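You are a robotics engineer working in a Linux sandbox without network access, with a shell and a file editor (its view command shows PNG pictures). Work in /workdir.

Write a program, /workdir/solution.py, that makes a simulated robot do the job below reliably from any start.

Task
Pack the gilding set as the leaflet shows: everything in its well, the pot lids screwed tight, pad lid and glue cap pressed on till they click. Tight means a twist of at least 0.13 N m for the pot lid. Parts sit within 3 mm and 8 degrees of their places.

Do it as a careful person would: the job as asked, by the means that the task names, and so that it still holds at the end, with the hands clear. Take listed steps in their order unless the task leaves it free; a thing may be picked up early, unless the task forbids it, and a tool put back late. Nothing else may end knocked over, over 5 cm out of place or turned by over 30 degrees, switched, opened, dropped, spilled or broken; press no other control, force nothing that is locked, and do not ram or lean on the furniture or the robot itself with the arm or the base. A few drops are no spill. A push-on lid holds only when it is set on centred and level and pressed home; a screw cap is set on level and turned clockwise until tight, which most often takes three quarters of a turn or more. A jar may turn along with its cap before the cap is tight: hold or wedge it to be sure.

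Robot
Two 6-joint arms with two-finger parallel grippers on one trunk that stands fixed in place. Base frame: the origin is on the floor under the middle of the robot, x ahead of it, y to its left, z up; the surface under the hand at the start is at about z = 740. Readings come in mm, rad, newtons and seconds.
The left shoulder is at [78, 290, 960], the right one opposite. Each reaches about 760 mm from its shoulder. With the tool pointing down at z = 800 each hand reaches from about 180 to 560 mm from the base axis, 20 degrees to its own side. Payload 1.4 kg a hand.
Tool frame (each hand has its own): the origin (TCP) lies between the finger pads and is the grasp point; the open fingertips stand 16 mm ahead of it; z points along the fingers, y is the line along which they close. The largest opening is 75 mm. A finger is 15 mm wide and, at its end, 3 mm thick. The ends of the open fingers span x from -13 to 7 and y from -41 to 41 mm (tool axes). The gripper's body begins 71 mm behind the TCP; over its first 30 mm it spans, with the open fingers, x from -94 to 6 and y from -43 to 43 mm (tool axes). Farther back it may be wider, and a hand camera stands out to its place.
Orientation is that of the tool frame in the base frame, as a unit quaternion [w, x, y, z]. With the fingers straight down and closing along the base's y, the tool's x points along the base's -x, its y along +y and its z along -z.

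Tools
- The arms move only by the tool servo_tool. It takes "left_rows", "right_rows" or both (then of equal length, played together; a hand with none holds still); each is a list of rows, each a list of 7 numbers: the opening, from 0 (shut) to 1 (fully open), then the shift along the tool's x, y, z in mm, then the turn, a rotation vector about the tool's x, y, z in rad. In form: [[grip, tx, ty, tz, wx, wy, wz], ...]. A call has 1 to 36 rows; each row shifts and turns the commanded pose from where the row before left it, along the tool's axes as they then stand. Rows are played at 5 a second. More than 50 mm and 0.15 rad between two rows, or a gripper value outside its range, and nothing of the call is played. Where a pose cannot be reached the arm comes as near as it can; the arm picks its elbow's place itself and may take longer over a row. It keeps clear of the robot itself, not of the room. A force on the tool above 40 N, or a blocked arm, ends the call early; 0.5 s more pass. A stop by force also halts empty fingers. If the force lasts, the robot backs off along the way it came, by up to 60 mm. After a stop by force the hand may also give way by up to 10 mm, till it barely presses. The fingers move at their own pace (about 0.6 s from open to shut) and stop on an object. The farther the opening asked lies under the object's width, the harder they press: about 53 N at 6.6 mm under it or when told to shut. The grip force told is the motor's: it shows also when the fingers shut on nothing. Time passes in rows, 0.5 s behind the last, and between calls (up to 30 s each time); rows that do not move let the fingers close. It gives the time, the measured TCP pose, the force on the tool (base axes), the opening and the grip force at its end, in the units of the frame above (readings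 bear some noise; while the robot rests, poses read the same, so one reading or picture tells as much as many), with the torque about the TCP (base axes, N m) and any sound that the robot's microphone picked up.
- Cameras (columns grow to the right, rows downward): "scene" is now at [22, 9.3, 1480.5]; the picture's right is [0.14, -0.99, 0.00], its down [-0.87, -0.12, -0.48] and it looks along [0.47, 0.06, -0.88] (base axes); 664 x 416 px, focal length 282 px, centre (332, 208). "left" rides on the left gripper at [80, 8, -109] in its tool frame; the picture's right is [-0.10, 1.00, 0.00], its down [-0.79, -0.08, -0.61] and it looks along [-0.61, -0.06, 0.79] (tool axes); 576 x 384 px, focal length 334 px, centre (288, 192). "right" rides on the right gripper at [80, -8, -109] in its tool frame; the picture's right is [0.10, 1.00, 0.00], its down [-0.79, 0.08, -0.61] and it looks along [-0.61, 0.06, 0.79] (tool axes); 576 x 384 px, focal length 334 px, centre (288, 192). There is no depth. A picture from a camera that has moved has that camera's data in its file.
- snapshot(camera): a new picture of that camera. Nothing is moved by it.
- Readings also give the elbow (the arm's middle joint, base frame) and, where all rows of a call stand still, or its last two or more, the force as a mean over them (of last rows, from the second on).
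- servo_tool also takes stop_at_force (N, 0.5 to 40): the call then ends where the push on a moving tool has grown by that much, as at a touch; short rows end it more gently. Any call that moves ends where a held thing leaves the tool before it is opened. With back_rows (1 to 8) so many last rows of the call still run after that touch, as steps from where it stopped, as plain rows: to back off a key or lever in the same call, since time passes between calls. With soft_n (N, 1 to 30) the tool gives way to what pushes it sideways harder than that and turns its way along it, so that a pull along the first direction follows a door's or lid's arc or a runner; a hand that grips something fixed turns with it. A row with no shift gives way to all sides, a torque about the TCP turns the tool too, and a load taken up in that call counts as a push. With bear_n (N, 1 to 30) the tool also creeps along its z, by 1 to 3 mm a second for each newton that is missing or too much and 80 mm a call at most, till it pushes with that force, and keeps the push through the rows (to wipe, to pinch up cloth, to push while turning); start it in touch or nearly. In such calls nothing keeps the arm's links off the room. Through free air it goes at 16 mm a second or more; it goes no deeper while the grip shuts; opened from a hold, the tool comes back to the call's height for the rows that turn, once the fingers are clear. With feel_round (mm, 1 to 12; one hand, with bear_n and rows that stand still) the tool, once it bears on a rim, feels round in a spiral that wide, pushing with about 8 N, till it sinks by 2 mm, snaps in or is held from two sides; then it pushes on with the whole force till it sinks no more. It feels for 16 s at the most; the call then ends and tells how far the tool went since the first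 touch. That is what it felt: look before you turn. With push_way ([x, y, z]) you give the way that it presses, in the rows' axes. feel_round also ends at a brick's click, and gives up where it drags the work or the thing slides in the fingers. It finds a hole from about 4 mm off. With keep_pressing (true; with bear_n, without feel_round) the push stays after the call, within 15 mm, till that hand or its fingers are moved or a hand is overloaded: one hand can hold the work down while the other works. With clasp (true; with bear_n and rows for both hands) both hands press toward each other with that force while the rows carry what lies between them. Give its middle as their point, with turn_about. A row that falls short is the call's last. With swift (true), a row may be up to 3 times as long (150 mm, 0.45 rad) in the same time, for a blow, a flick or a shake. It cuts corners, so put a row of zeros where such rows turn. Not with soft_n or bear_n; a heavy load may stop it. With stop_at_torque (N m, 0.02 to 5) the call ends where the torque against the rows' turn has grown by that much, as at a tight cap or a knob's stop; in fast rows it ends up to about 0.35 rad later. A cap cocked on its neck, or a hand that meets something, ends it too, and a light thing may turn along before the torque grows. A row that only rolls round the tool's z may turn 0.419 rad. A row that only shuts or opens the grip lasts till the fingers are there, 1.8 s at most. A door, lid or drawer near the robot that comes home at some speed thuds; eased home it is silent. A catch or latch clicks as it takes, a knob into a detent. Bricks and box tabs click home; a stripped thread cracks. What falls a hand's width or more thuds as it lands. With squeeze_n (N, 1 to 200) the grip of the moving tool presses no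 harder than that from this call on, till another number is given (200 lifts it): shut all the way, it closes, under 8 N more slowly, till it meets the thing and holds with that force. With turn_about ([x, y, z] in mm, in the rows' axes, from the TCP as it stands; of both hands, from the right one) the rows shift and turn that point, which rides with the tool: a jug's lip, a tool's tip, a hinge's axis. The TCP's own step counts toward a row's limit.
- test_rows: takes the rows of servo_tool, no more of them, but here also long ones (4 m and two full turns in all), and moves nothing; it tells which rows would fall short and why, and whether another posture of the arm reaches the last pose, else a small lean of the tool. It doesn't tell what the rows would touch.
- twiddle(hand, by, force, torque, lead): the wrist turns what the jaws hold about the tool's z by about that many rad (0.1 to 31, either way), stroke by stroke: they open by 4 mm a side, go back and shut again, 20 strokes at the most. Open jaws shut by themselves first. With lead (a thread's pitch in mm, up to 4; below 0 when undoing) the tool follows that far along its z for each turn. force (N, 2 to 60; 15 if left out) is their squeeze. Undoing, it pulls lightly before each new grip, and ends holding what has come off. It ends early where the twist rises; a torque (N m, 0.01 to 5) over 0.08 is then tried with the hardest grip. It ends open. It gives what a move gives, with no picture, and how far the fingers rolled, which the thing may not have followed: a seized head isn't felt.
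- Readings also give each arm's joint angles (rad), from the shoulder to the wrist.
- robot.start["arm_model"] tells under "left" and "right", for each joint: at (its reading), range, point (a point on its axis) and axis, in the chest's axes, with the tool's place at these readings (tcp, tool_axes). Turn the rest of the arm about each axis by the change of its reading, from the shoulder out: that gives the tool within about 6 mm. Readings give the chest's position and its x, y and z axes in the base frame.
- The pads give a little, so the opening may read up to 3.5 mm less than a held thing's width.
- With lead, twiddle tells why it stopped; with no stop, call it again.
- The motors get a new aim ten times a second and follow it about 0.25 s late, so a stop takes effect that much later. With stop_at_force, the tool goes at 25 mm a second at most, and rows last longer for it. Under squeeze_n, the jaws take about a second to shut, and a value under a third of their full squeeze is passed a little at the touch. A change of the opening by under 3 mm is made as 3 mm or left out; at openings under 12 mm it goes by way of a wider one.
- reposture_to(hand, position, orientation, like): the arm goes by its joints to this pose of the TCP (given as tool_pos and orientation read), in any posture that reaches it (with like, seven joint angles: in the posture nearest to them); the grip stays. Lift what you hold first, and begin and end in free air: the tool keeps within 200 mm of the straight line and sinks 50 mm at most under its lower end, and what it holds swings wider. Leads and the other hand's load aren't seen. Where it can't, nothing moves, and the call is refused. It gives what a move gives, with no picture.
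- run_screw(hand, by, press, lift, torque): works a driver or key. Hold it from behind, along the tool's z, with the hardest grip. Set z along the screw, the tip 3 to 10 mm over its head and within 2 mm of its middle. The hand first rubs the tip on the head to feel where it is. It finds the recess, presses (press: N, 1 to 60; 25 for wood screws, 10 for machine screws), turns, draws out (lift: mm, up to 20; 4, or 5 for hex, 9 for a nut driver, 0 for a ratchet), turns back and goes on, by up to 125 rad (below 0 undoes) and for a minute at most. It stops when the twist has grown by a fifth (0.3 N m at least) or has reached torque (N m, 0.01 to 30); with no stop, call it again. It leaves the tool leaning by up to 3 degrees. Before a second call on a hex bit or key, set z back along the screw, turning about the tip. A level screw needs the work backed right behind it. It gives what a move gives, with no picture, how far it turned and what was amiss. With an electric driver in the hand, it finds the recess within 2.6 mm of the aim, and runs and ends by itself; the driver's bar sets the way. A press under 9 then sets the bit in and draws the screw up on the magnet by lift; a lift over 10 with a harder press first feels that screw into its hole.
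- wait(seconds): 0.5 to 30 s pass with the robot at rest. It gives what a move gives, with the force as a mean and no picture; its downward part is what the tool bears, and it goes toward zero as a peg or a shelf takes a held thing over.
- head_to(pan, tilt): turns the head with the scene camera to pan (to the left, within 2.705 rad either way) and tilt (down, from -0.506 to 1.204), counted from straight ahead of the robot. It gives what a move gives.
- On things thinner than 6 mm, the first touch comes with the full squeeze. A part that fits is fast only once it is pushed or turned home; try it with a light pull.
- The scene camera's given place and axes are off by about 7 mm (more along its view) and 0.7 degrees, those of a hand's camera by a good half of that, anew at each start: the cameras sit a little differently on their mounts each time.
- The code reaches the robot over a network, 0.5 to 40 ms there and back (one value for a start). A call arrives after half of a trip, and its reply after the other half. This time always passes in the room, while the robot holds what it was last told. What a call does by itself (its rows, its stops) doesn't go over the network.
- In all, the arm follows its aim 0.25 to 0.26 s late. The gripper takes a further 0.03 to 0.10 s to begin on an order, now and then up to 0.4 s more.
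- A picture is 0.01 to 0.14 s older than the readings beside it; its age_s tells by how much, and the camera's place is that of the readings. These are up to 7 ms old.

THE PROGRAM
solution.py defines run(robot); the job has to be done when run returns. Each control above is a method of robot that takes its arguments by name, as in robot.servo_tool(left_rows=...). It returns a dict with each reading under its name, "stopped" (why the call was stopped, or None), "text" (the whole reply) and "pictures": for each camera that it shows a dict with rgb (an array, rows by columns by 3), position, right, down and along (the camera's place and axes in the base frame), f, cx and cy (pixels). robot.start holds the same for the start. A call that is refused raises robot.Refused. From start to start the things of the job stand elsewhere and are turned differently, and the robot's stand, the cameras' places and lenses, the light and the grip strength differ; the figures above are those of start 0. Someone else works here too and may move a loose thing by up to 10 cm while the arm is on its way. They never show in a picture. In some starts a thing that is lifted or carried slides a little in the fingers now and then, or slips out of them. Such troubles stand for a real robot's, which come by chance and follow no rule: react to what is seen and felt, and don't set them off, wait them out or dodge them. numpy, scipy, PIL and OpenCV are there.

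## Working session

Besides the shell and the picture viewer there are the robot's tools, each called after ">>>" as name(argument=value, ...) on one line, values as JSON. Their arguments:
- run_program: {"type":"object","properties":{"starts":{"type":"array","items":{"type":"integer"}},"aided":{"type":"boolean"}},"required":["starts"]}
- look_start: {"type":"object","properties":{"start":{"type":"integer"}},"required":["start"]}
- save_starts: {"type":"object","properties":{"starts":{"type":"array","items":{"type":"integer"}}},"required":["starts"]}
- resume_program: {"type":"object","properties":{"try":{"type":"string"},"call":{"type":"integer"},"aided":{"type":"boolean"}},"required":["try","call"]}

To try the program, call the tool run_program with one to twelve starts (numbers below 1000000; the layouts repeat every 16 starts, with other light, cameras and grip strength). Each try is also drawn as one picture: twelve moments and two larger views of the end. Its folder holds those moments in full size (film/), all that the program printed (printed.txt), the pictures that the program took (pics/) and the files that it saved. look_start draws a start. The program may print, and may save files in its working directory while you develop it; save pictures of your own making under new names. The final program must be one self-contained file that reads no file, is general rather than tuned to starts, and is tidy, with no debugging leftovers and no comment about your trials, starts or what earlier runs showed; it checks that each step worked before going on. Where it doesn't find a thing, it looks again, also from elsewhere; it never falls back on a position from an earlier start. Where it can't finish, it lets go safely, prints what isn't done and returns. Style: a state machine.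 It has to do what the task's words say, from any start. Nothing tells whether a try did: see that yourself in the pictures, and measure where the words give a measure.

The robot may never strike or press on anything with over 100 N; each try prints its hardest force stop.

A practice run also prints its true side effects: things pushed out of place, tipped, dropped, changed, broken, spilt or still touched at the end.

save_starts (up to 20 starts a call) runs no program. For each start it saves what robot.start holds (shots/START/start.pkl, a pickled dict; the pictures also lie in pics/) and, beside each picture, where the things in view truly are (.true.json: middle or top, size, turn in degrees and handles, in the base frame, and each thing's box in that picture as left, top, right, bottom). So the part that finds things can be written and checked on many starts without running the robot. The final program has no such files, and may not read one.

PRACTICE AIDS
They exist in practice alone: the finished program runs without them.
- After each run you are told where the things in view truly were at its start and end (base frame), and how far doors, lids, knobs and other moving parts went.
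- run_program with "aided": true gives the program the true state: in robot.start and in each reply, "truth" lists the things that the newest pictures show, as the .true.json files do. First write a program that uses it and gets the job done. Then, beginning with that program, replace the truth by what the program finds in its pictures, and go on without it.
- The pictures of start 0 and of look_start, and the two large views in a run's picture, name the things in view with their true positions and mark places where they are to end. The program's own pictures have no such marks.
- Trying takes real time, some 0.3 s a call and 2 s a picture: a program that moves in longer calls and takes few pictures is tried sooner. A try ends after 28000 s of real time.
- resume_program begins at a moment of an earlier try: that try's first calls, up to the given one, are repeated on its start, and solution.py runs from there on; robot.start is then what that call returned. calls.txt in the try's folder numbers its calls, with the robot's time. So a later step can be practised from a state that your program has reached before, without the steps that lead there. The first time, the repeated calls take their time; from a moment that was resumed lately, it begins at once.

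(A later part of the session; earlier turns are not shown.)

```bash
cd /workdir; cat src/p4_room.py src/p5_arm.py src/p6_planning.py
```

```text
# ------------------------------------------------------------------------------------------------ obstacles

CELL, MAP_CORNER, MAP_SHAPE = 2.0, np.array([-100.0, -900.0]), (650, 900)
LEAFLET_WIDTH, LEAFLET_DEPTH, LEAFLET_HEIGHT = 430.0, 153.0, 266.0
LEAFLET_PICTURES = np.array([(102.0, 24, 42), (-107, 26, 46), (-155, 112, 194)])
TABLE_RIM = 75.0
STAND = np.array([160.0, 430.0, 857.0])  # the front, the side and the top of the plate that bears the arms


def cells(points):
    return np.clip(np.round((points[..., :2] - MAP_CORNER) / CELL).astype(int), 0, np.array(MAP_SHAPE) - 1)


def pile(heights, points, height, margin=0.0):
    """Raises a height map over the convex footprint of some points."""
    ring = circle(margin, corners=8)
    hull = cv2.convexHull(cells((points[:, None] + ring).reshape(-1, 3))[:, ::-1].astype(np.int32))
    x, y, width, depth = cv2.boundingRect(hull)
    patch = cv2.fillConvexPoly(np.zeros((depth, width), np.float32), hull - [x, y], float(height))
    np.maximum(heights[y:y + depth, x:x + width], patch, out=heights[y:y + depth, x:x + width])


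def widened(heights, margin):
    size = 2 * round(margin / CELL) + 1
    return cv2.dilate(heights, cv2.getStructuringElement(cv2.MORPH_ELLIPSE, (size, size)))


def clearance(heights, poses, points):
    """How high the lowest of some points, carried by each pose, stays over a height map."""
    world = apply(poses, points)
    index = cells(world)
    return (world[..., 2] - heights[index[..., 0], index[..., 1]]).min(-1)


def hand_points(opening):
    """Points on the fingers, the gripper's body, the camera and the wrist, in the tool frame."""
    profile = [(6, z) for z in (16, 8, 0, -12, -25, -38, -50, -62)] + [
        (0, 16), (-6, 16), (-13, 8), (-21, 0), (-31, -10), (-42, -21), (-52, -29), (-63, -36), (-80, -44), (-98, -51), (-98, -64)]
    fingers = [(x, sign * (opening / 2 + outer * np.interp(z, [-50, -12, 16], [24, 8, 3])), z)
               for x, z in profile for sign in (-1, 1) for outer in (0, 1)]
    body = itertools.product(np.linspace(-96, 8, 7), np.linspace(-46, 46, 7), [-64])
    back = itertools.product([-96, 8], np.linspace(-46, 46, 5), [-85, -108])
    camera = [(x, y, z) for x, z in ((28, -116), (48, -116), (66, -116), (85, -105), (104, -120), (88, -138)) for y in (-26, -9, 9, 26)]
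    wrist = [point + [-44, 0, z] for point in circle(42, corners=10) for z in (-130, -180)]
    return np.array([*fingers, *body, *back, *camera, *wrist], float)


def patches(view, colour):
    """Convex outlines of the patches of one colour, the largest first."""
    mask = ((view.maps[colour] > 0.6) * view.open).astype(np.uint8)
    mask = cv2.morphologyEx(mask, cv2.MORPH_CLOSE, np.ones((5, 5), np.uint8))
    hulls = [cv2.convexHull(contour).astype(np.float32)
             for contour in cv2.findContours(mask, cv2.RETR_EXTERNAL, cv2.CHAIN_APPROX_SIMPLE)[0]]
    return sorted((hull for hull in hulls if cv2.contourArea(hull) > 4), key=cv2.contourArea, reverse=True)


def centroid(hull):
    moments = cv2.moments(hull)
    return np.array([moments["m10"], moments["m01"]]) / moments["m00"] if moments["m00"] > 1 else hull[:, 0].mean(0)


def find_leaflet(view, tray):
    """The middle of the leaflet's foot (y to the back), from its three dark pictures, or None."""
    spots = np.array([centroid(hull) for hull in patches(view, "purple")[1:4]])
    if len(spots) < 3:
        return None
    fit = least_squares(lambda p: (view.project(apply(upright(*p[:2], TABLE_TOP, p[2]), LEAFLET_PICTURES)) - spots).ravel(),
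                        [*place_of(tray, (0, 200, 0))[:2], heading(tray)], x_scale=[200, 200, 1])
    return upright(*fit.x[:2], TABLE_TOP, fit.x[2]) if abs(fit.fun).max() < 5 else None


class Room:
    """The fixed things: table, board, tray, leaflet and the robot's own posts."""

    def __init__(self, tray, leaflet):
        self.tray = tray
        self.board = tray @ shift(*BOARD_CENTRE, BOARD_TOP - TRAY_TOP)
        self.leaflet = self.board @ shift(0, BOARD_SIZE[1] / 2 + 40, TABLE_TOP - BOARD_TOP) if leaflet is None else leaflet
        self.heights = np.zeros(MAP_SHAPE, np.float32)
        pile(self.heights, apply(self.board, rectangle(1700, 900) + [0, 450 - BOARD_SIZE[1] / 2 - TABLE_RIM, 0]), TABLE_TOP)
        pile(self.heights, apply(self.board, rectangle(*BOARD_SIZE)), BOARD_TOP)
        for corner in rectangle(TRAY_SIZE[0] - 16, TRAY_SIZE[1] - 16):
            pile(self.heights, apply(tray, rectangle(34, 34) + corner), BOARD_TOP + 7)
        pile(self.heights, apply(tray, rectangle(*TRAY_SIZE)), TRAY_TOP)
        for back in np.arange(0, LEAFLET_DEPTH, 4):
            strip = rectangle(LEAFLET_WIDTH, LEAFLET_DEPTH - back) + [0, (LEAFLET_DEPTH + back) / 2, 0]
            pile(self.heights, apply(self.leaflet, strip), TABLE_TOP + (back + 4) * LEAFLET_HEIGHT / LEAFLET_DEPTH, 8)
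        pile(self.heights, rectangle(*2 * STAND[:2]), STAND[2])
        for post in (SHOULDER, SHOULDER * [1, -1, 1], np.zeros(3)):
            pile(self.heights, circle(70) + post, 1050)

    def ground(self, point):
        """Height of the table, the board or the tray under a point."""
        if (abs(place_of(inv(self.tray), point)[:2]) < np.array(TRAY_SIZE) / 2).all():
            return TRAY_TOP
        return BOARD_TOP if (abs(place_of(inv(self.board), point)[:2]) < np.array(BOARD_SIZE) / 2).all() else TABLE_TOP

    def supports(self, point):
        """Planes on which a part near a point may rest: the ground, and slopes down from the board's edge."""
        local = place_of(inv(self.board), point)
        planes = [shift(z=height) for height in {self.ground(point + corner) for corner in rectangle(16, 16)}]
        for quarter in range(4):
            edge = spin(2, quarter * np.pi / 2) @ shift(x=BOARD_SIZE[quarter % 2] / 2)
            beyond, along, _ = place_of(inv(edge), local)
            if -8 < beyond < 26 and abs(along) < BOARD_SIZE[1 - quarter % 2] / 2 + 15:
                planes += [self.board @ edge @ spin(1, slope) for slope in (0.3, 0.5)]
        return planes

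    def bears(self, part):
        """Whether a part that stands level could do so here, given the board's edge."""
        inside = (np.array(BOARD_SIZE) / 2 - abs(apply(inv(self.board), [part.middle, *part.corners])[:, :2])).min(1)
        return inside[0] > -3 if part.corners[:, 2].min() > (TABLE_TOP + BOARD_TOP) / 2 else inside.max() < 4

    def in_the_open(self, point, eye):
        """Whether a point lies over the table, within the arms' reach, and is not behind the leaflet."""
        ray = np.linspace(point + 25 * UP, eye, 40)[:20]
        return (self.heights[tuple(cells(point))] >= TABLE_TOP and point[0] > STAND[0]
                and np.hypot(point[0] - SHOULDER[0], abs(point[1]) - SHOULDER[1]) < 760
                and clearance(self.heights, np.eye(4), ray) > 0)


# ------------------------------------------------------------------------------------------------- the arms

FULL_OPENING = 75.0
NO_PUSH = np.zeros(6)
NO_LOAD = np.zeros((0, 3))
TRAY_COLOUR = np.array([135.0, 92.0, 167.0])
HAND_CORNERS = np.array([*itertools.product([-96, 7], [-55, 55], [-50, -66]), *itertools.product([-92, 7], [-44, 44], [-106]),
                         *itertools.product([100], [-26, 26], [-108, -135]), (0, -32, 16), (0, 32, 16), (-50, -45, -25), (-50, 45, -25),
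                         *circle(36, -170, 4) + [-44, 0, 0]], float)
ARCHES = np.array([[0, -1.0, 0, 1.0, 0, 0], [0, 0, -1.0, 1.0, 0, 0]])  # the joints' ways of raising the hand without tilting it
HEADROOM = 12.0
MOST_LAG = np.array([16, 16, 20, 0.06, 0.06, 0.06])


class Mishap(Exception):
    """Something did not go as it should."""


def reach_margin(side, poses):
    """How far reported poses lie inside the arm's reach and ranges and off the robot's body; 1 is a safe distance."""
    joints, spare = solve_joints(side, poses)
    inside = np.minimum(joints - JOINT_RANGE[:, 0], JOINT_RANGE[:, 1] - joints).min(-1)
    corners = apply(poses, HAND_CORNERS)
    stand = (abs(corners) - STAND).max(-1).min(-1)
    mast = norm(corners[..., :2], axis=-1).min(-1)
    beside = apply(inv(link_frames(side, joints)[1]) @ poses, HAND_CORNERS)
    beside[..., 2] -= np.clip(beside[..., 2], 0, UPPER_ARM)
    upper_arm = norm(beside, axis=-1).min(-1)
    return np.min([spare / 10, inside / 0.07, (stand - 3) / 7, (mast - 80) / 10, (upper_arm - 60) / 12], axis=0)


def white_balance(view):
    return TRAY_COLOUR / np.median(view.rgb[bright_purple(view)], axis=0)


def heard_click(reply):
    return any(line.startswith("heard") and ("snap" in line or "click" in line) for line in reply["text"].splitlines())


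def wrench(force=(0, 0, 0), torque=(0, 0, 0)):
    return np.array([*force, *torque], float)


class Arm:
    """One arm with its gripper and camera; all poses given to it are true poses in the world."""

    def __init__(self, robot, hand):
        self.robot, self.hand, self.side = robot, hand, SIDES[hand]
        self.errors = ArmErrors(self.side)
        self.mount = nominal_mount(self.side)
        self.balance = np.ones(3)
        self.play = np.zeros(6)   # on which side of its backlash each joint lies
        self.drift = np.zeros(6)  # what the latest look at the tray adds to the learnt errors
        self.lag = np.zeros(6)    # by how much the joints trail their command in free air
        self.pushing = False
        self.clicked = False
        self.read(robot.start)
        self.command = self.reported
        self.grip = min(self.opening, FULL_OPENING)
        self.reported_mount = inv(self.reported) @ camera_pose(robot.start["pictures"][hand])

    def read(self, reply):
        w, x, y, z = reply[f"{self.hand}_orientation"]
        self.reported = frame(Rotation.from_quat([x, y, z, w]).as_matrix(), reply[f"{self.hand}_tool_pos"])
        self.opening = reply[f"{self.hand}_grip_width"]
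        self.torque = np.array(reply[f"{self.hand}_wrist_torque"])

    @property
    def pose(self):
        return nudged(self.errors.true_pose(self.reported, self.play), self.drift)

    def to_reported(self, pose):
        return self.errors.reported_pose(nudged(pose, -self.drift), self.play)

    def margin(self, poses):
        return reach_margin(self.side, poses @ inv(self.errors.true_pose(poses)) @ poses)

    def joints(self, reported):
        return solve_joints(self.side, np.asarray(reported))[0]

    def follow(self, commands, pace=45.0, rest=0, **options):
        """Plays rows through the commanded poses, `pace` mm a row at most."""
        path = [self.command]
        for command in commands:
            path += between(path[-1], command, pace, min(pace / 120, 0.14))
        turns = np.diff(self.joints(path), axis=0)
        path += path[-1:] * rest
        steps = inv(path[:-1]) @ np.array(path[1:])
        grip = np.full(len(steps), self.grip / FULL_OPENING)
        rows = np.column_stack([grip, steps[:, :3, 3], rotation_vector(steps)]).round(6).tolist()
        before = self.joints(self.reported)
        for first in range(0, len(rows), 36):
            reply = self.robot.servo_tool(**{f"{self.hand}_rows": rows[first:first + 36]}, **options)
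            self.clicked |= heard_click(reply)
            if reply["stopped"]:
                break
        self.read(reply)
        self.command = self.reported if reply["stopped"] else path[-1]
        turns[-1] += self.joints(self.reported) - before - turns.sum(0)
        for turn in turns:
            self.play = np.clip(self.play + turn / 0.002, -1, 1)
        if reply["stopped"]:
            raise Mishap(reply["stopped"])

    def straighten(self):
        """Puts the arm, in free air, back into its usual posture and its command in step with its pose."""
        joints = np.clip(self.joints(raised(self.reported, 15)), *(JOINT_RANGE + [0.1, -0.1]).T)
        pose = link_frames(self.side, joints)[-1]
        x, y, z, w = Rotation.from_matrix(pose[:3, :3]).as_quat().tolist()
        self.read(self.robot.reposture_to(hand=self.hand, position=pose[:3, 3].tolist(), orientation=[w, x, y, z],
                                          like=np.insert(joints, 2, 0).tolist()))
        self.command, self.pushing = pose, False

    def note_lag(self):
        if not self.pushing:
            self.lag = self.joints(self.command) - self.joints(self.reported)

    def move(self, target, pace=15.0):
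        """Goes straight to a pose through free air."""
        self.note_lag()
        self.push([(pose, NO_PUSH) for pose in between(self.pose, target, pace, min(pace / 120, 0.14))], pace=1.2 * pace)
        self.pushing = False

    def push(self, stages, point=(0, 0, 0), pace=10.0, rest=1, **options):
        """Goes through (pose, wrench) stages, bending the soft joints so that a point of the tool gives the wrench."""
        joints = self.joints(self.to_reported(np.array([pose for pose, _ in stages])))
        bends = [joint_torques(self.side, angles, point, load) / JOINT_STIFFNESS for angles, (_, load) in zip(joints, stages)]
        self.pushing = True
        self.follow(link_frames(self.side, joints + self.lag + bends)[-1], pace, rest, **options)

    def settle(self, target, tolerance=1.0, tries=4):
        """Corrects the tool's pose till it is near the target."""
        for _ in range(tries):
            error = gap(self.pose, target)
            if norm(error[:2]) < tolerance and abs(error[2]) < 1.5 * tolerance and norm(error[3:]) < 0.012 * tolerance:
                break
            self.move(nudged(self.pose, 0.8 * error), pace=8)
        if norm(gap(self.pose, target)[:3]) > tolerance + 6:
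            raise Mishap("the hand does not get to its place")

    def outer_points(self, load):
        return np.vstack([hand_points(self.opening), hand_points(self.grip), load])

    def hover(self, pose, heights, load=NO_LOAD, least=10.0):
        """The lowest pose over a given one from which the hand can travel on."""
        poses = np.array([raised(pose, height) for height in np.arange(least, 130, 4)])
        return poses[np.argmax(clearance(widened(heights, 12), poses, self.outer_points(load)) > HEADROOM + 2)]

    def rise(self, heights, least, load=NO_LOAD):
        self.move(self.hover(self.pose, heights, load, least), pace=12)

    def arch(self, start, end, heights, load):
        """Joint angles along a way that rises just enough to clear the height map, or None."""
        line, lifts, roomy = np.linspace(start, end, 60), np.arange(0, 0.65, 0.025), widened(heights, 12)
        limits, points = (JOINT_RANGE + [0.02, -0.02]).T, self.outer_points(load)
        for upward in ARCHES:
            poses = link_frames(self.side, np.clip(line[:, None] + lifts[:, None] * upward, *limits))[-1]
            free = (clearance(roomy, self.errors.true_pose(poses), points) > HEADROOM) & (reach_margin(self.side, poses) > 0.3)
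            needed = maximum_filter1d(free.argmax(1), 9)
            lift = np.max(lifts[needed] - 0.012 * abs(np.arange(60) - np.arange(60)[:, None]), axis=1)
            top = np.clip(line + lift[:, None] * upward, *limits)
            joints = np.vstack([np.linspace(start, top[0], 20), top, np.linspace(top[-1], end, 20)])
            margins = reach_margin(self.side, link_frames(self.side, joints)[-1])
            if free[np.arange(60), needed].all() and margins.min() >= min(margins[0], margins[-1], 0.3) - 0.1:
                return joints
        return None

    def way(self, target, heights, load=NO_LOAD):
        """Joint angles from here to a pose, clear of the height map with the hand and its load, or None."""
        start, end = self.joints([self.command, self.to_reported(target)])
        ways = [self.arch(start, end, heights, load)]
        if ways[0] is None:
            middle = [(start[0] + end[0]) / 2, 0.2, 1.6, 1.2, np.pi / 2, (start[5] + end[5]) / 2]
            ways = [self.arch(start, middle, heights, load), self.arch(middle, end, heights, load)]
        return None if any(way is None for way in ways) else np.vstack(ways)

    def travel(self, target, heights, load=NO_LOAD, pace=36.0):
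        """Goes joint by joint to a pose, starting and stopping gently."""
        for _ in range(2):
            if norm(gap(self.command, self.reported) / MOST_LAG) > 1:
                self.straighten()
            self.drift, self.pushing = np.zeros(6), False
            joints = self.way(target, heights, load)
            if joints is None:
                raise Mishap("no clear way")
            path = link_frames(self.side, joints)[-1]
            steps = gap(path[:-1], path[1:])
            run = np.append(0, np.cumsum(np.maximum(norm(steps[:, :3], axis=1) / pace, norm(steps[:, 3:], axis=1) / 0.13)))
            share = np.linspace(0, 1, int(1.3 * run[-1]) + 3)[1:]
            marks = run[-1] * (share - 0.3 * np.sin(2 * np.pi * share) / (2 * np.pi))
            self.follow(link_frames(self.side, np.column_stack([np.interp(marks, run, angles) for angles in joints.T]))[-1], rest=1)
            if norm(gap(self.pose, target)[:3]) < 22:
                return
        raise Mishap("the hand did not arrive")

    def set_grip(self, opening, squeeze=200):
        self.grip = float(np.clip(opening, 0, FULL_OPENING))
        self.follow([self.command], rest=3 if squeeze < 200 else 1, squeeze_n=squeeze)

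    def snapshot(self):
        picture = self.robot.snapshot(camera=self.hand)["pictures"][self.hand]
        self.reported = camera_pose(picture) @ inv(self.reported_mount)
        self.last_picture = picture
        return picture

    def look(self):
        return self.view_of(self.snapshot())

    def view_of(self, picture):
        return View(picture, self.pose @ self.mount, self.balance, gripper_cover(picture, self.side, self.mount, self.opening))

    def usable(self, poses, heights):
        """Those of the poses that the hand can travel to."""
        poses = poses[clearance(widened(heights, 12), poses, hand_points(FULL_OPENING)) > HEADROOM + 4]
        return poses[self.margin(poses) > 2]

    def viewpoints(self, target, distance, heights, dip=0.3):
        """Tool poses from which the camera sees a point `dip` beyond its picture's middle."""
        yaw, pitch, bank = np.meshgrid(np.radians(np.arange(-180, 180, 15)), np.radians(np.arange(-40, 31, 10)),
                                       np.radians([-15, 0, 15]))
        poses = spin(2, yaw.ravel()) @ spin(1, pitch.ravel()) @ spin(0, bank.ravel()) @ FINGERS_DOWN
        poses[:, :3, 3] = target - place_of(poses, place_of(self.mount, distance * unit(np.array([0, -dip, 1]))))
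        return self.usable(poses, heights)

    def coverage(self, poses, points):
        """How well the camera would show each point from each tool pose, with the fingers shut (0 to 1)."""
        picture = self.last_picture
        free = (~gripper_cover(picture, self.side, self.mount, 0)).astype(np.float32)
        free = cv2.erode(free, np.ones((61, 61)), borderValue=0)
        cameras = poses @ self.mount
        local = apply(inv(cameras), points)
        pixels = local[..., :2] / np.maximum(local[..., 2:], 5) * picture["f"] + [picture["cx"], picture["cy"]]
        distance = norm(local, axis=-1)
        slant = np.arccos((cameras[:, None, 2, 3] - points[:, 2]) / distance)
        shown = free[np.clip(pixels[..., 1], 0, free.shape[0] - 1).astype(int), np.clip(pixels[..., 0], 0, free.shape[1] - 1).astype(int)]
        return shown * ramp(distance, 500, 310) * (0.4 + 0.6 * ramp(slant, 0.25, 0.5)) * ramp(slant, 1.15, 0.9)


# ---------------------------------------------------------------------------------------------------- planning

YAWS = spin(2, np.arange(24) * np.pi / 12)
PITCHES = np.radians([0] + [sign * angle for sign in (-1, 1) for angle in (10, 20, 30, 38, 45, 52, 60, 68, 80, 90, 100, 115, 128, 138)])
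REACH_IN, LET_GO = 15.0, 7.0  # how much wider than a part the fingers open
TRANSFER_COST, MAKESHIFT_COST = 2.5, 4.0
SKEW, SKEW_OPENING = np.radians(25), 6.0
STROKE_STEP = np.radians(10)


def pad_depth(kind):
    """How far along the tool's z a part is held."""
    return 13.0 if kind.name == "cap" else 11.0


def grip_pose(kind, pitch, height):
    """The tool in a part's frame, closing along y, with the lowest corner of its fingertips at a height."""
    depth = pad_depth(kind)
    return shift(z=height + (16 - depth) * np.cos(pitch) + 6 * abs(np.sin(pitch))) @ spin(1, pitch) @ FINGERS_DOWN @ shift(z=-depth)


def lengthwise_grips(kind):
    """Makeshift grips on the two ends of a sponge or the cap."""
    turns = {"sponge": spin(2, np.pi / 2) @ spin(1, PITCHES),
             "cap": spin(0, np.pi * np.array([0.5, 0.5, -0.5, -0.5])) @ spin(1, np.radians([0, 7.5, 0, 7.5]))}
    return shift(*kind.middle) @ turns.get(kind.name, np.zeros((0, 4, 4))) @ FINGERS_DOWN @ shift(z=-13)


def squared_up(part):
    """A round part's pose, turned about its axis till its x is level; any other part's pose as it is."""
    if part.kind.symmetry != ROUND or lean(part.pose) < 0.1:
        return part.pose
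    axis = part.pose[:3, 2]
    level = unit(np.cross(UP, axis))
    return frame(np.array([level, np.cross(axis, level), axis]).T, part.pose[:3, 3])


@dataclass
class Transfer:
    """One carry: the arm, its pose in the part's frame, its opening on the part and before, and where the part is put."""
    arm: Arm
    grasp: np.ndarray
    width: float
    opening: float
    target: np.ndarray
    final: bool


class Planner:
    """Finds the cheapest chain of carries that takes a part to its goal, setting it down between them if need be."""

    def __init__(self, arms, room, heights, part, random, whim):
        self.arms, self.room, self.part, self.random, self.whim = arms, room, part, random, whim
        self.heights, self.roomy = heights, widened(heights, 6)
        kind = part.kind
        self.lying = lean(part.pose) > 1
        self.alike = YAWS[::24 // kind.symmetry]
        styles = list(itertools.product(YAWS[::6 if kind.symmetry == 1 else 24], kind.grip_heights,
                                        PITCHES if self.lying else PITCHES[abs(PITCHES) < 1.2]))
        ends = lengthwise_grips(kind)
        self.grips = np.array([*(face @ grip_pose(kind, pitch, height) for face, height, pitch in styles), *ends])
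        self.makeshift = np.arange(len(self.grips)) >= len(styles)
        self.widths = np.where(self.makeshift, kind.size.max(), kind.width)
        self.grip_costs = np.array([0.4 * kind.grip_heights.index(height) for _, height, _ in styles] + [MAKESHIFT_COST] * len(ends))

    def costs(self, places, spare, least=0.5):
        """What it costs to hold the part, by place, turn that looks the same, arm and grip; endless where it can't be."""
        poses = places[:, None, None] @ self.alike[:, None] @ self.grips
        costs = np.empty((len(self.arms),) + poses.shape[:3])
        for width in set(self.widths):
            costs[..., self.widths == width] = self.pose_costs(poses[:, :, self.widths == width], width + spare, least)
        return np.moveaxis(costs + self.whim * self.random.random(costs.shape), 0, 2)

    def pose_costs(self, poses, opening, least):
        points = hand_points(opening)
        clear = (poses[..., 2, 2] < -0.3) & (abs(poses[..., 2, 1]) < 0.6)
        clear[clear] = clearance(self.heights, poses[clear], points) > least
        chosen = poses[clear]
        costs = np.full((len(self.arms),) + clear.shape, np.inf)
        if len(chosen):
            common = ((np.arccos(np.minimum(-chosen[:, 2, 2], 1)) / 0.7) ** 2 + 3 * chosen[:, 2, 1] ** 2
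                      + 1.5 * ramp(clearance(self.roomy, chosen, points), least, least - 4))
            for index, arm in enumerate(self.arms):
                margin = np.minimum(arm.margin(chosen), arm.margin(raised(chosen, 60)))
                unseen = clearance(self.heights, chosen, np.linspace((0, 0, 11), arm.mount[:3, 3], 24)[3:]) < 3
                costs[index][clear] = np.where(margin > 1, common + 1.5 * ramp(margin, 3.5, 1) + 4 * unseen, np.inf)
        return costs

    def rests(self):
        """Poses in which the part can be set down on the board: standing, or lying as it does now."""
        kind, around = self.part.kind, widened(self.heights, 44)
        spots = [place_of(self.room.board, (u, v, 0)) for v in (-120, -85, -20, 45, 110) for u in np.arange(-330, 331, 30)]
        spots = [spot for spot in spots if around[tuple(cells(spot))] <= BOARD_TOP]
        wishes = itertools.product((350, 430), (-260, -170, -60, 40, 140, 250))
        chosen = {int(np.argmin([norm(spot[:2] - wish) for spot in spots])) for wish in wishes if spots}
        postures = list(YAWS[:24 // kind.symmetry])
        if self.lying:
            side = max(spin(0, np.pi / 2) @ YAWS[::6], key=lambda pose: pose[2, :3] @ self.part.pose[2, :3])
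            postures += list(YAWS @ resting(kind, side @ shift(*-kind.middle)))
        return np.array([upright(*spots[index], heading(self.room.tray)) @ posture for index in chosen for posture in postures])

    def plan(self, goal):
        """The first carry of the cheapest chain, or None.  Makeshift grips, the askew ones too, serve only to reach a rest."""
        part, places = self.part, goal[None]
        starts = np.array([shift(*part.middle) @ spin(2, skew) @ shift(*-part.middle) @ part.pose for skew in (0, SKEW, -SKEW)])
        picks = np.concatenate([self.costs(starts[:1], REACH_IN), self.costs(starts[1:], REACH_IN + SKEW_OPENING) + MAKESHIFT_COST])
        picks += self.grip_costs
        puts = np.where(self.makeshift, np.inf, 1.5 * self.costs(places, LET_GO, 0.3))
        direct, by_rest = puts.min((0, 1)), np.full(puts.shape[2:], np.inf)
        rests = self.rests() if (picks[0] + direct).min() >= picks.min() + direct.min() + TRANSFER_COST else ()
        if len(rests):
            at_rests = self.costs(rests, REACH_IN)
            for _ in range(3):
                onward = (at_rests + np.minimum(direct, by_rest) + self.grip_costs).min((1, 2, 3), keepdims=True)
                by_rest = (at_rests + onward + TRANSFER_COST).min((0, 1))
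            places, puts = np.concatenate([places, rests]), np.concatenate([puts, at_rests + onward + TRANSFER_COST])
        totals = picks + np.array([np.minimum(direct, by_rest), by_rest, by_rest])[:, None]
        if not np.isfinite(totals.min()):
            return None
        start, first, arm, grip = np.unravel_index(totals.argmin(), totals.shape)
        puts[0] += np.inf if start else 0
        place, last = np.unravel_index(puts[..., arm, grip].argmin(), puts.shape[:2])
        return Transfer(self.arms[arm], inv(part.pose) @ starts[start] @ self.alike[first] @ self.grips[grip],
                        self.widths[grip], self.widths[grip] + REACH_IN + (SKEW_OPENING if start else 0),
                        places[place] @ self.alike[last] @ inv(self.alike[first]), place == 0)


def plan_strokes(arms, heights, lid, random, whim):
    """The arm, and its poses from the start to the end of the best clockwise stroke about a lid, or None."""
    kind, best = KINDS["lid"], None
    turns = np.arange(40, -40, -1) * STROKE_STEP
    for arm, pitch in itertools.product(arms, np.radians([0, -10, -20, -30, -38])):
        poses = lid @ spin(2, turns) @ grip_pose(kind, pitch, 4.5)
        good = (arm.margin(poses) > 1.3) & (clearance(heights, poses, hand_points(kind.width + 12)) > 0.5)
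        good[1:] &= abs(np.diff(arm.joints(poses), axis=0)).max(1) < 0.6
        for fine, run in itertools.groupby(range(len(turns)), good.__getitem__):
            run = list(run)
            rating = min(len(run), 16) + 6 * pitch + 0.02 * len(run) + 2 * whim * random.random()
            if fine and len(run) > 3 and (best is None or rating > best[0]):
                spare = max(len(run) - 16, 0) // 2
                best = rating, arm, poses[run[spare:spare + 16]]
    return best and best[1:]
```

```bash
cd /workdir/dev; cat rec.py ed.py build.py py; sed -n 1,80p data.py; cat fv.py; ls ../runs
```

```text
# ---- development recorder
import pickle, time, io, os, sys, builtins
np.set_printoptions(precision=2, suppress=True, linewidth=200)
_LOG = open("log.txt", "w"); _REC = open("rec.pkl", "wb"); _T0 = time.time()
NAMES={'pot lid':'lid','set sponge':'sponge','felt glue pad':'pad','glue pad lid':'pad lid','new star stamp':'star','new heart stamp':'heart','stubby dusting brush':'brush','tacky glue dropper':'dropper','dropper cap':'cap',**{f'{c} flake pot':f'{c} pot' for c in('magenta','gold','blue','green')}}
G = {}
def log(*a):
    builtins.print(*a, file=_LOG); _LOG.flush()
def print(*a): log("!!", *a)
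def rec(**k):
    pickle.dump(k, _REC); _REC.flush()
def fmt(v): return np.array2string(np.asarray(v) * [1, 1, 1, 57.3, 57.3, 57.3], precision=1)
def f1(v): return np.array2string(np.asarray(v), precision=1)
class Spy:
    def __init__(s, robot): s._r = robot; s.start = robot.start; s.n = 0; s.t = 0; s.truth = robot.start.get("truth"); s.last = robot.start; s.Refused = robot.Refused; s.k = 0; s.name = os.path.basename(os.getcwd())
    def __getattr__(s, name):
        f = getattr(s._r, name)
        def call(**k):
            s.n += 1
            r = f(**k); s.t = r.get("time_s", s.t)
            if name != "snapshot":
                s.last = r
                extra = [l for l in r["text"].split("\n") if not l.startswith(("time_s", "left_", "right_", "chest", "head pan", "left joints allow", "right joints allow", "truth"))]
                if extra or r.get("stopped"): log(f"  [{s.n} {s.t}] {name}", {a: b for a, b in k.items() if "rows" not in a}, "STOP:", r.get("stopped"), "|", " / ".join(extra)[:400])
            else:
                s.truth = r.get("truth"); p = r["pictures"][k["camera"]]
                os.makedirs("p", exist_ok=True); cv2.imwrite(f"p/{s.n}.png", p["rgb"][..., ::-1])
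                rec(kind="pic", n=s.n, cam=k["camera"], meta={a: b for a, b in p.items() if a != "rgb"}, truth=r.get("truth"))
            return r
        return call
def truth_of(part):
    job = G["job"]; tray = job.bench.room.tray
    c = [t for t in job.robot.truth or [] if NAMES.get(t["name"]) == part.kind.name]
    if not c: return ""
    W = tray @ inv(upright(*np.round((tray[:2, 3] - [32, 0]) / 50) * 50 + [32, 0], 768, -np.pi / 2))
    t = min(c, key=lambda t: norm(place_of(W, t["centre"]) - part.middle))
    return f"est-true {f1(part.middle - place_of(W, t['centre']))} tilt {57.3*lean(part.pose):.0f}/{t['tilt']} yaw {57.3*(heading(part.pose)-heading(W)):.0f}/{t['yaw']:.0f}"
def spy(cls, name):
    def deco(after):
        old = getattr(cls, name)
        def new(self, *a, **k):
            r = old(self, *a, **k); after(self, r, *a, **k); return r
        setattr(cls, name, new)
    return deco
def N(): return G["job"].robot.n
@spy(Arm, "look")
def _(self, v):
    v.n = N(); rec(kind="view", n=v.n, hand=self.hand, pose=v.pose, mount=self.mount, opening=self.opening, balance=self.balance, reported=self.reported, play=self.play.copy())
@spy(Bench, "look")
def _(self, v, arm, *a, **k): rec(kind="placed", n=v.n, pose=v.pose, placed=v.placed); G["look"] = f"v{v.n}{'' if v.placed else ' unplaced'} drift {fmt(arm.drift)}"
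def fit_note(tag, part, extra):
    log(f"   {tag} {part.kind.name} {G.get('look')} {extra} {truth_of(part)}"); rec(kind="fit", tag=tag, n=int(G["look"].split()[0][1:]), name=part.kind.name, pose=part.pose, width=part.kind.width)
@spy(Bench, "find_again")
def _(self, s, view, part): fit_note("again", s or part, s and f"r{s.rating:.2f} moved {norm(s.middle - part.middle):.0f}")
@spy(Bench, "keep_in_sight")
def _(self, ok, arm, part, reach): fit_note("keep", part, f"{ok} r{G['ff'][-1].rating:.2f}")
@spy(Bench, "follow_part")
def _(self, s, *a): G["ff"] = G.get("ff", [])[-3:] + [s]
@spy(Bench, "sits_at")
def _(self, ok, view, part, goal): fit_note("sits", part, f"{ok} " + " ".join(f"[r{s.rating:.2f} e{s.evidence:.1f} {f1(s.middle - place_of(goal, s.kind.middle))} {57.3*lean(s.pose):.0f}]" for s in G["ff"]))
@spy(Bench, "adopt")
def _(self, r, s): log("   adopted", [(p.kind.name, round(float(p.rating), 2)) for p in self.parts if p in s], "missing", [k.name for k in self.missing_kinds(self.parts)])
@spy(Bench, "find_room")
def _(self, r, *a): log("room", r, self.room and self.room.tray[:3, 3]); self.room and rec(kind="room", tray=self.room.tray, leaflet=self.room.leaflet, start_truth=self.robot.start.get("truth"))
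@spy(Planner, "plan")
def _(self, t, goal): log("   plan", t and f"{t.arm.hand} final {t.final} w {t.width:.0f}/{t.opening:.0f} pitch {57.3*np.arctan2(np.hypot(*t.grasp[:2,2]), -t.grasp[2,2]) * np.sign(-t.grasp[2,0]):.0f} z {t.grasp[2,3]:.0f} to {f1(t.target[:3,3])} margins {t.arm.margin(squared_up(self.part) @ t.grasp):.1f} {t.arm.margin(t.target @ t.grasp):.1f}")
_watch = Hold.watch
def _w(self, *a, **k):
    h = self.held @ shift(*self.kind.middle); f = _watch(self, *a, **k)
    fit_note("watch", Part(self.kind, self.part.pose), f"s{f.share:.2f} n{f.count:.0f} moved {fmt(gap(h, self.held @ shift(*self.kind.middle)))}"); return f
Hold.watch = _w
@spy(Hold, "__init__")
def _(self, r, bench, arm, part, width): log("   gripped", arm.opening, "off plan", fmt(gap(inv(G["job"].transfer.grasp) @ inv(squared_up(part)) @ part.pose, self.held)))
def forces(arm):
    r = arm.robot.last; return f"F {f1(r[arm.hand + '_ft_force'])} T {np.array(r[arm.hand + '_wrist_torque'])} w {arm.opening}"
@spy(Hold, "push")
def _(self, r, stages, point=(0, 0, 0), *a, **k): log(f"     push [{N()}] {f1(stages[-1][1])} err {fmt(gap(G['job'].transfer.target @ shift(*point), self.pose @ shift(*point)))} {forces(self.arm)}")
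@spy(Arm, "push")
def _(self, r, stages, *a, **k):
    if G.get("state") == "screw" and self.grip == 0: log(f"     turn [{N()}] {len(stages)} err {fmt(gap(stages[-1][0], self.pose))} {forces(self)}")
class _P(pickle.Pickler):
    def persistent_id(s, o):
        if isinstance(o, Spy): return "robot"
        if isinstance(o, Kind): return ("kind", o.name, o.width, o.size[0])
        if isinstance(o, type) and globals().get(o.__name__) is o and o.__module__ == __name__: return ("class", o.__name__)
class _U(pickle.Unpickler):
    def persistent_load(s, i):
        if i == "robot": return s.robot
        return globals()[i[1]] if i[0] == "class" else KINDS[i[1]] if i[1] != "sponge" or i[2:] in ((17,), (17, 51)) else sponge_kind(i[3] if len(i) > 3 else 51, i[2])
def _state(name):
    old = getattr(Job, name)
    def new(self):
        G["job"] = self; G["state"] = name
        if name == "choose" and (self.robot.t > 3000 or sum(s.failures for s in self.steps) > 7): log("!! GIVING UP"); return State.FINISH
        log(f"{name.upper()} [{N()}] t{self.robot.t:.0f} real{time.time() - _T0:.0f}", self.step or "")
        os.makedirs("ck", exist_ok=True)
        with open(f"ck/{N()}_{name}.pkl", "wb") as f: _P(f).dump(self)
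        try: return old(self)
        except Exception as e:
            if not isinstance(e, Mishap): import traceback; log('!! TRACE', traceback.format_exc())
            raise
    setattr(Job, name, new)
for _s in State:
    if _s is not State.DONE: _state(_s.name.lower())
def restore(robot, run, n, name):
    robot = Spy(robot); robot.n = n
    u = _U(open(f"/workdir/runs/{run}/ck/{n}_{name}.pkl", "rb")); u.robot = robot; job = G["job"] = u.load()
    job.bench.room and rec(kind="room", tray=job.bench.room.tray, leaflet=job.bench.room.leaflet)
    return job
def run(robot):
    Job(Spy(robot)).run()
def sub(f,a,b):
    f='/workdir/src/'+f if not f.startswith('/') else f
    s=open(f).read(); assert s.count(a)==1,(f,a,s.count(a)); open(f,'w').write(s.replace(a,b)) 
def cut(f,a,b,new):
    f='/workdir/src/'+f if not f.startswith('/') else f
    s=open(f).read(); assert s.count(a)==1,(f,a,s.count(a)); i=s.index(a); j=s.index(b,i) if b else len(s); open(f,'w').write(s[:i]+new+s[j:])
GE,VI,PA,RO,FI,AR,PL,BE,HA,JO='p1_geometry.py p2_vision.py p3_parts.py p4_room.py p4b_finding.py p5_arm.py p6_planning.py p7_bench.py p8_handling.py p9_job.py'.split()
import glob,sys
src=''.join(open(f).read() for f in sorted(glob.glob('/workdir/src/p*.py')))
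open('/workdir/dev/prog.py','w').write(src)
if len(sys.argv)>1:
    extra='' if sys.argv[1]=='final' else open('/workdir/dev/rec.py').read()+''.join(open(f).read() for f in sys.argv[1:] if f!='dev')
    open('/workdir/solution.py','w').write(src+extra)
#!/bin/sh
cd /workdir/dev; PYTHONPATH=/workdir/dev:$PYTHONPATH exec python "$@"
import pickle,cv2,numpy as np,json,glob
import prog
from prog import *
np.set_printoptions(precision=2,suppress=True,linewidth=200)
def load(run):
    R=[]; f=open(f'/workdir/runs/{run}/rec.pkl','rb')
    while True:
        try: R.append(pickle.load(f))
        except Exception: break
    return R
class Run:
    def __init__(s,run):
        s.run=run; s.R=load(run); s.pics={r['n']:r for r in s.R if r['kind']=='pic'}; s.views={r['n']:r for r in s.R if r['kind']=='view'}
        import os
        s.placed={r['n']:r['pose'] for r in s.R if r['kind']=='placed'}; s.fits=[r for r in s.R if r['kind']=='fit']
        fs=sorted((f for f in glob.glob(f'/workdir/runs/{run}/pics/*.png') if not os.path.basename(f).startswith('000_')),key=lambda f:int(os.path.basename(f).split('_')[0])); s.files=dict(zip(sorted(s.pics),fs[len(fs)-len(s.pics):]))
        if os.path.isdir(f'/workdir/runs/{run}/p'): s.files={n:f'/workdir/runs/{run}/p/{n}.png' for n in s.pics}
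        rm=[r for r in s.R if r['kind']=='room']
        if rm: s.rm=rm[0]; s.room=Room(s.rm['tray'],s.rm['leaflet'])
    def picture(s,n):
        r=s.pics[n]; return dict(r['meta'],rgb=cv2.imread(s.files[n])[...,::-1].copy())
    def view(s,n):
        p=s.picture(n)
        if s.pics[n]['cam']=='scene': v=View(p,s.rm['scene_error']@camera_pose(p),s.rm['scene_balance'])
        else:
            r=s.views[n]; v=View(p,s.placed.get(n,r['pose']),r['balance'],gripper_cover(p,SIDES[r['hand']],r['mount'],r['opening']))
        v.n=n; return v
    def survey(s): return [n for r in s.R if r['kind']=='survey' for n in r['n']]
    def truth(s):
        T={}
        for tr in [s.rm.get('start_truth') or []]+[r['truth'] or [] for r in s.pics.values()]:
            for t in tr: T[t['name'],tuple(t['centre'])]=t
        c=[t for t in T.values() if 'insert' in t['name']]
        if c: c=np.array(c[0]['centre'][:2])
        else: c=np.round((s.room.tray[:2,3]-[32,0])/50)*50+[32,0]
        W=s.room.tray@inv(upright(*c,768,-np.pi/2))
        return [dict(t,world=place_of(W,t['centre']),wyaw=np.radians(t['yaw'])+heading(W)) for t in T.values() if 'gilding' not in t['name']]

import io,types
def checkpoint(run,n,name):
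    class U(pickle.Unpickler):
        def persistent_load(s,i):
            if i=='robot': return types.SimpleNamespace(Refused=KeyError)
            return getattr(prog,i[1]) if i[0]=='class' else KINDS[i[1]] if i[1] != "sponge" or i[2:] in ((17,), (17, 51)) else sponge_kind(i[3] if len(i) > 3 else 51, i[2])
    return U(open(f'/workdir/runs/{run}/ck/{n}_{name}.pkl','rb')).load()
# fv.py run n n n ... : overlays of the fits at these views (suffix r = raw too)
from ov import *
import sys
R=Run(sys.argv[1]); ims=[]
for a in sys.argv[2:]:
    n=int(a.rstrip('rf')); v=R.view(n)
    if a.endswith('f'): ims.append(np.clip(v.rgb,0,255).astype(np.uint8)); continue
    f=[f for f in R.fits if f['n']==n][-1]; k=KINDS[f['name']]; k=k if k.width==f['width'] else sponge_kind(f['width'])
    if a.endswith('r'): ims.append(overlay(v,k,f['pose'],260,False,half=42))
    ims.append(overlay(v,k,f['pose'],260,half=42)); cv2.putText(ims[-1],str(n),(3,14),0,.5,(255,255,0))
mont(ims,3 if any(a.endswith('f') for a in sys.argv[2:]) else 6)
002_start1
003_start10
004_start0
004_start14
005_start0
005_start14
006_start1
006_start4
007_start0
007_start1
008_start0
008_start3
009_start0
009_start1
009_start2
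009_start3
009_start4
009_start5
009_start6
009_start7
010_start0
011_start0
012_start0
013_start0
014_start0
015_start0
016_start0
017_start0
018_start0
019_start0
020_start8
021_start8
022_start8
023_start8
024_start16
024_start17
025_start16
026_start19
026_start20
026_start21
026_start22
026_start26
026_start33
027_start0
028_start52
028_start53
028_start55
028_start57
028_start58
028_start59
028_start60
028_start61
028_start62
028_start63
```

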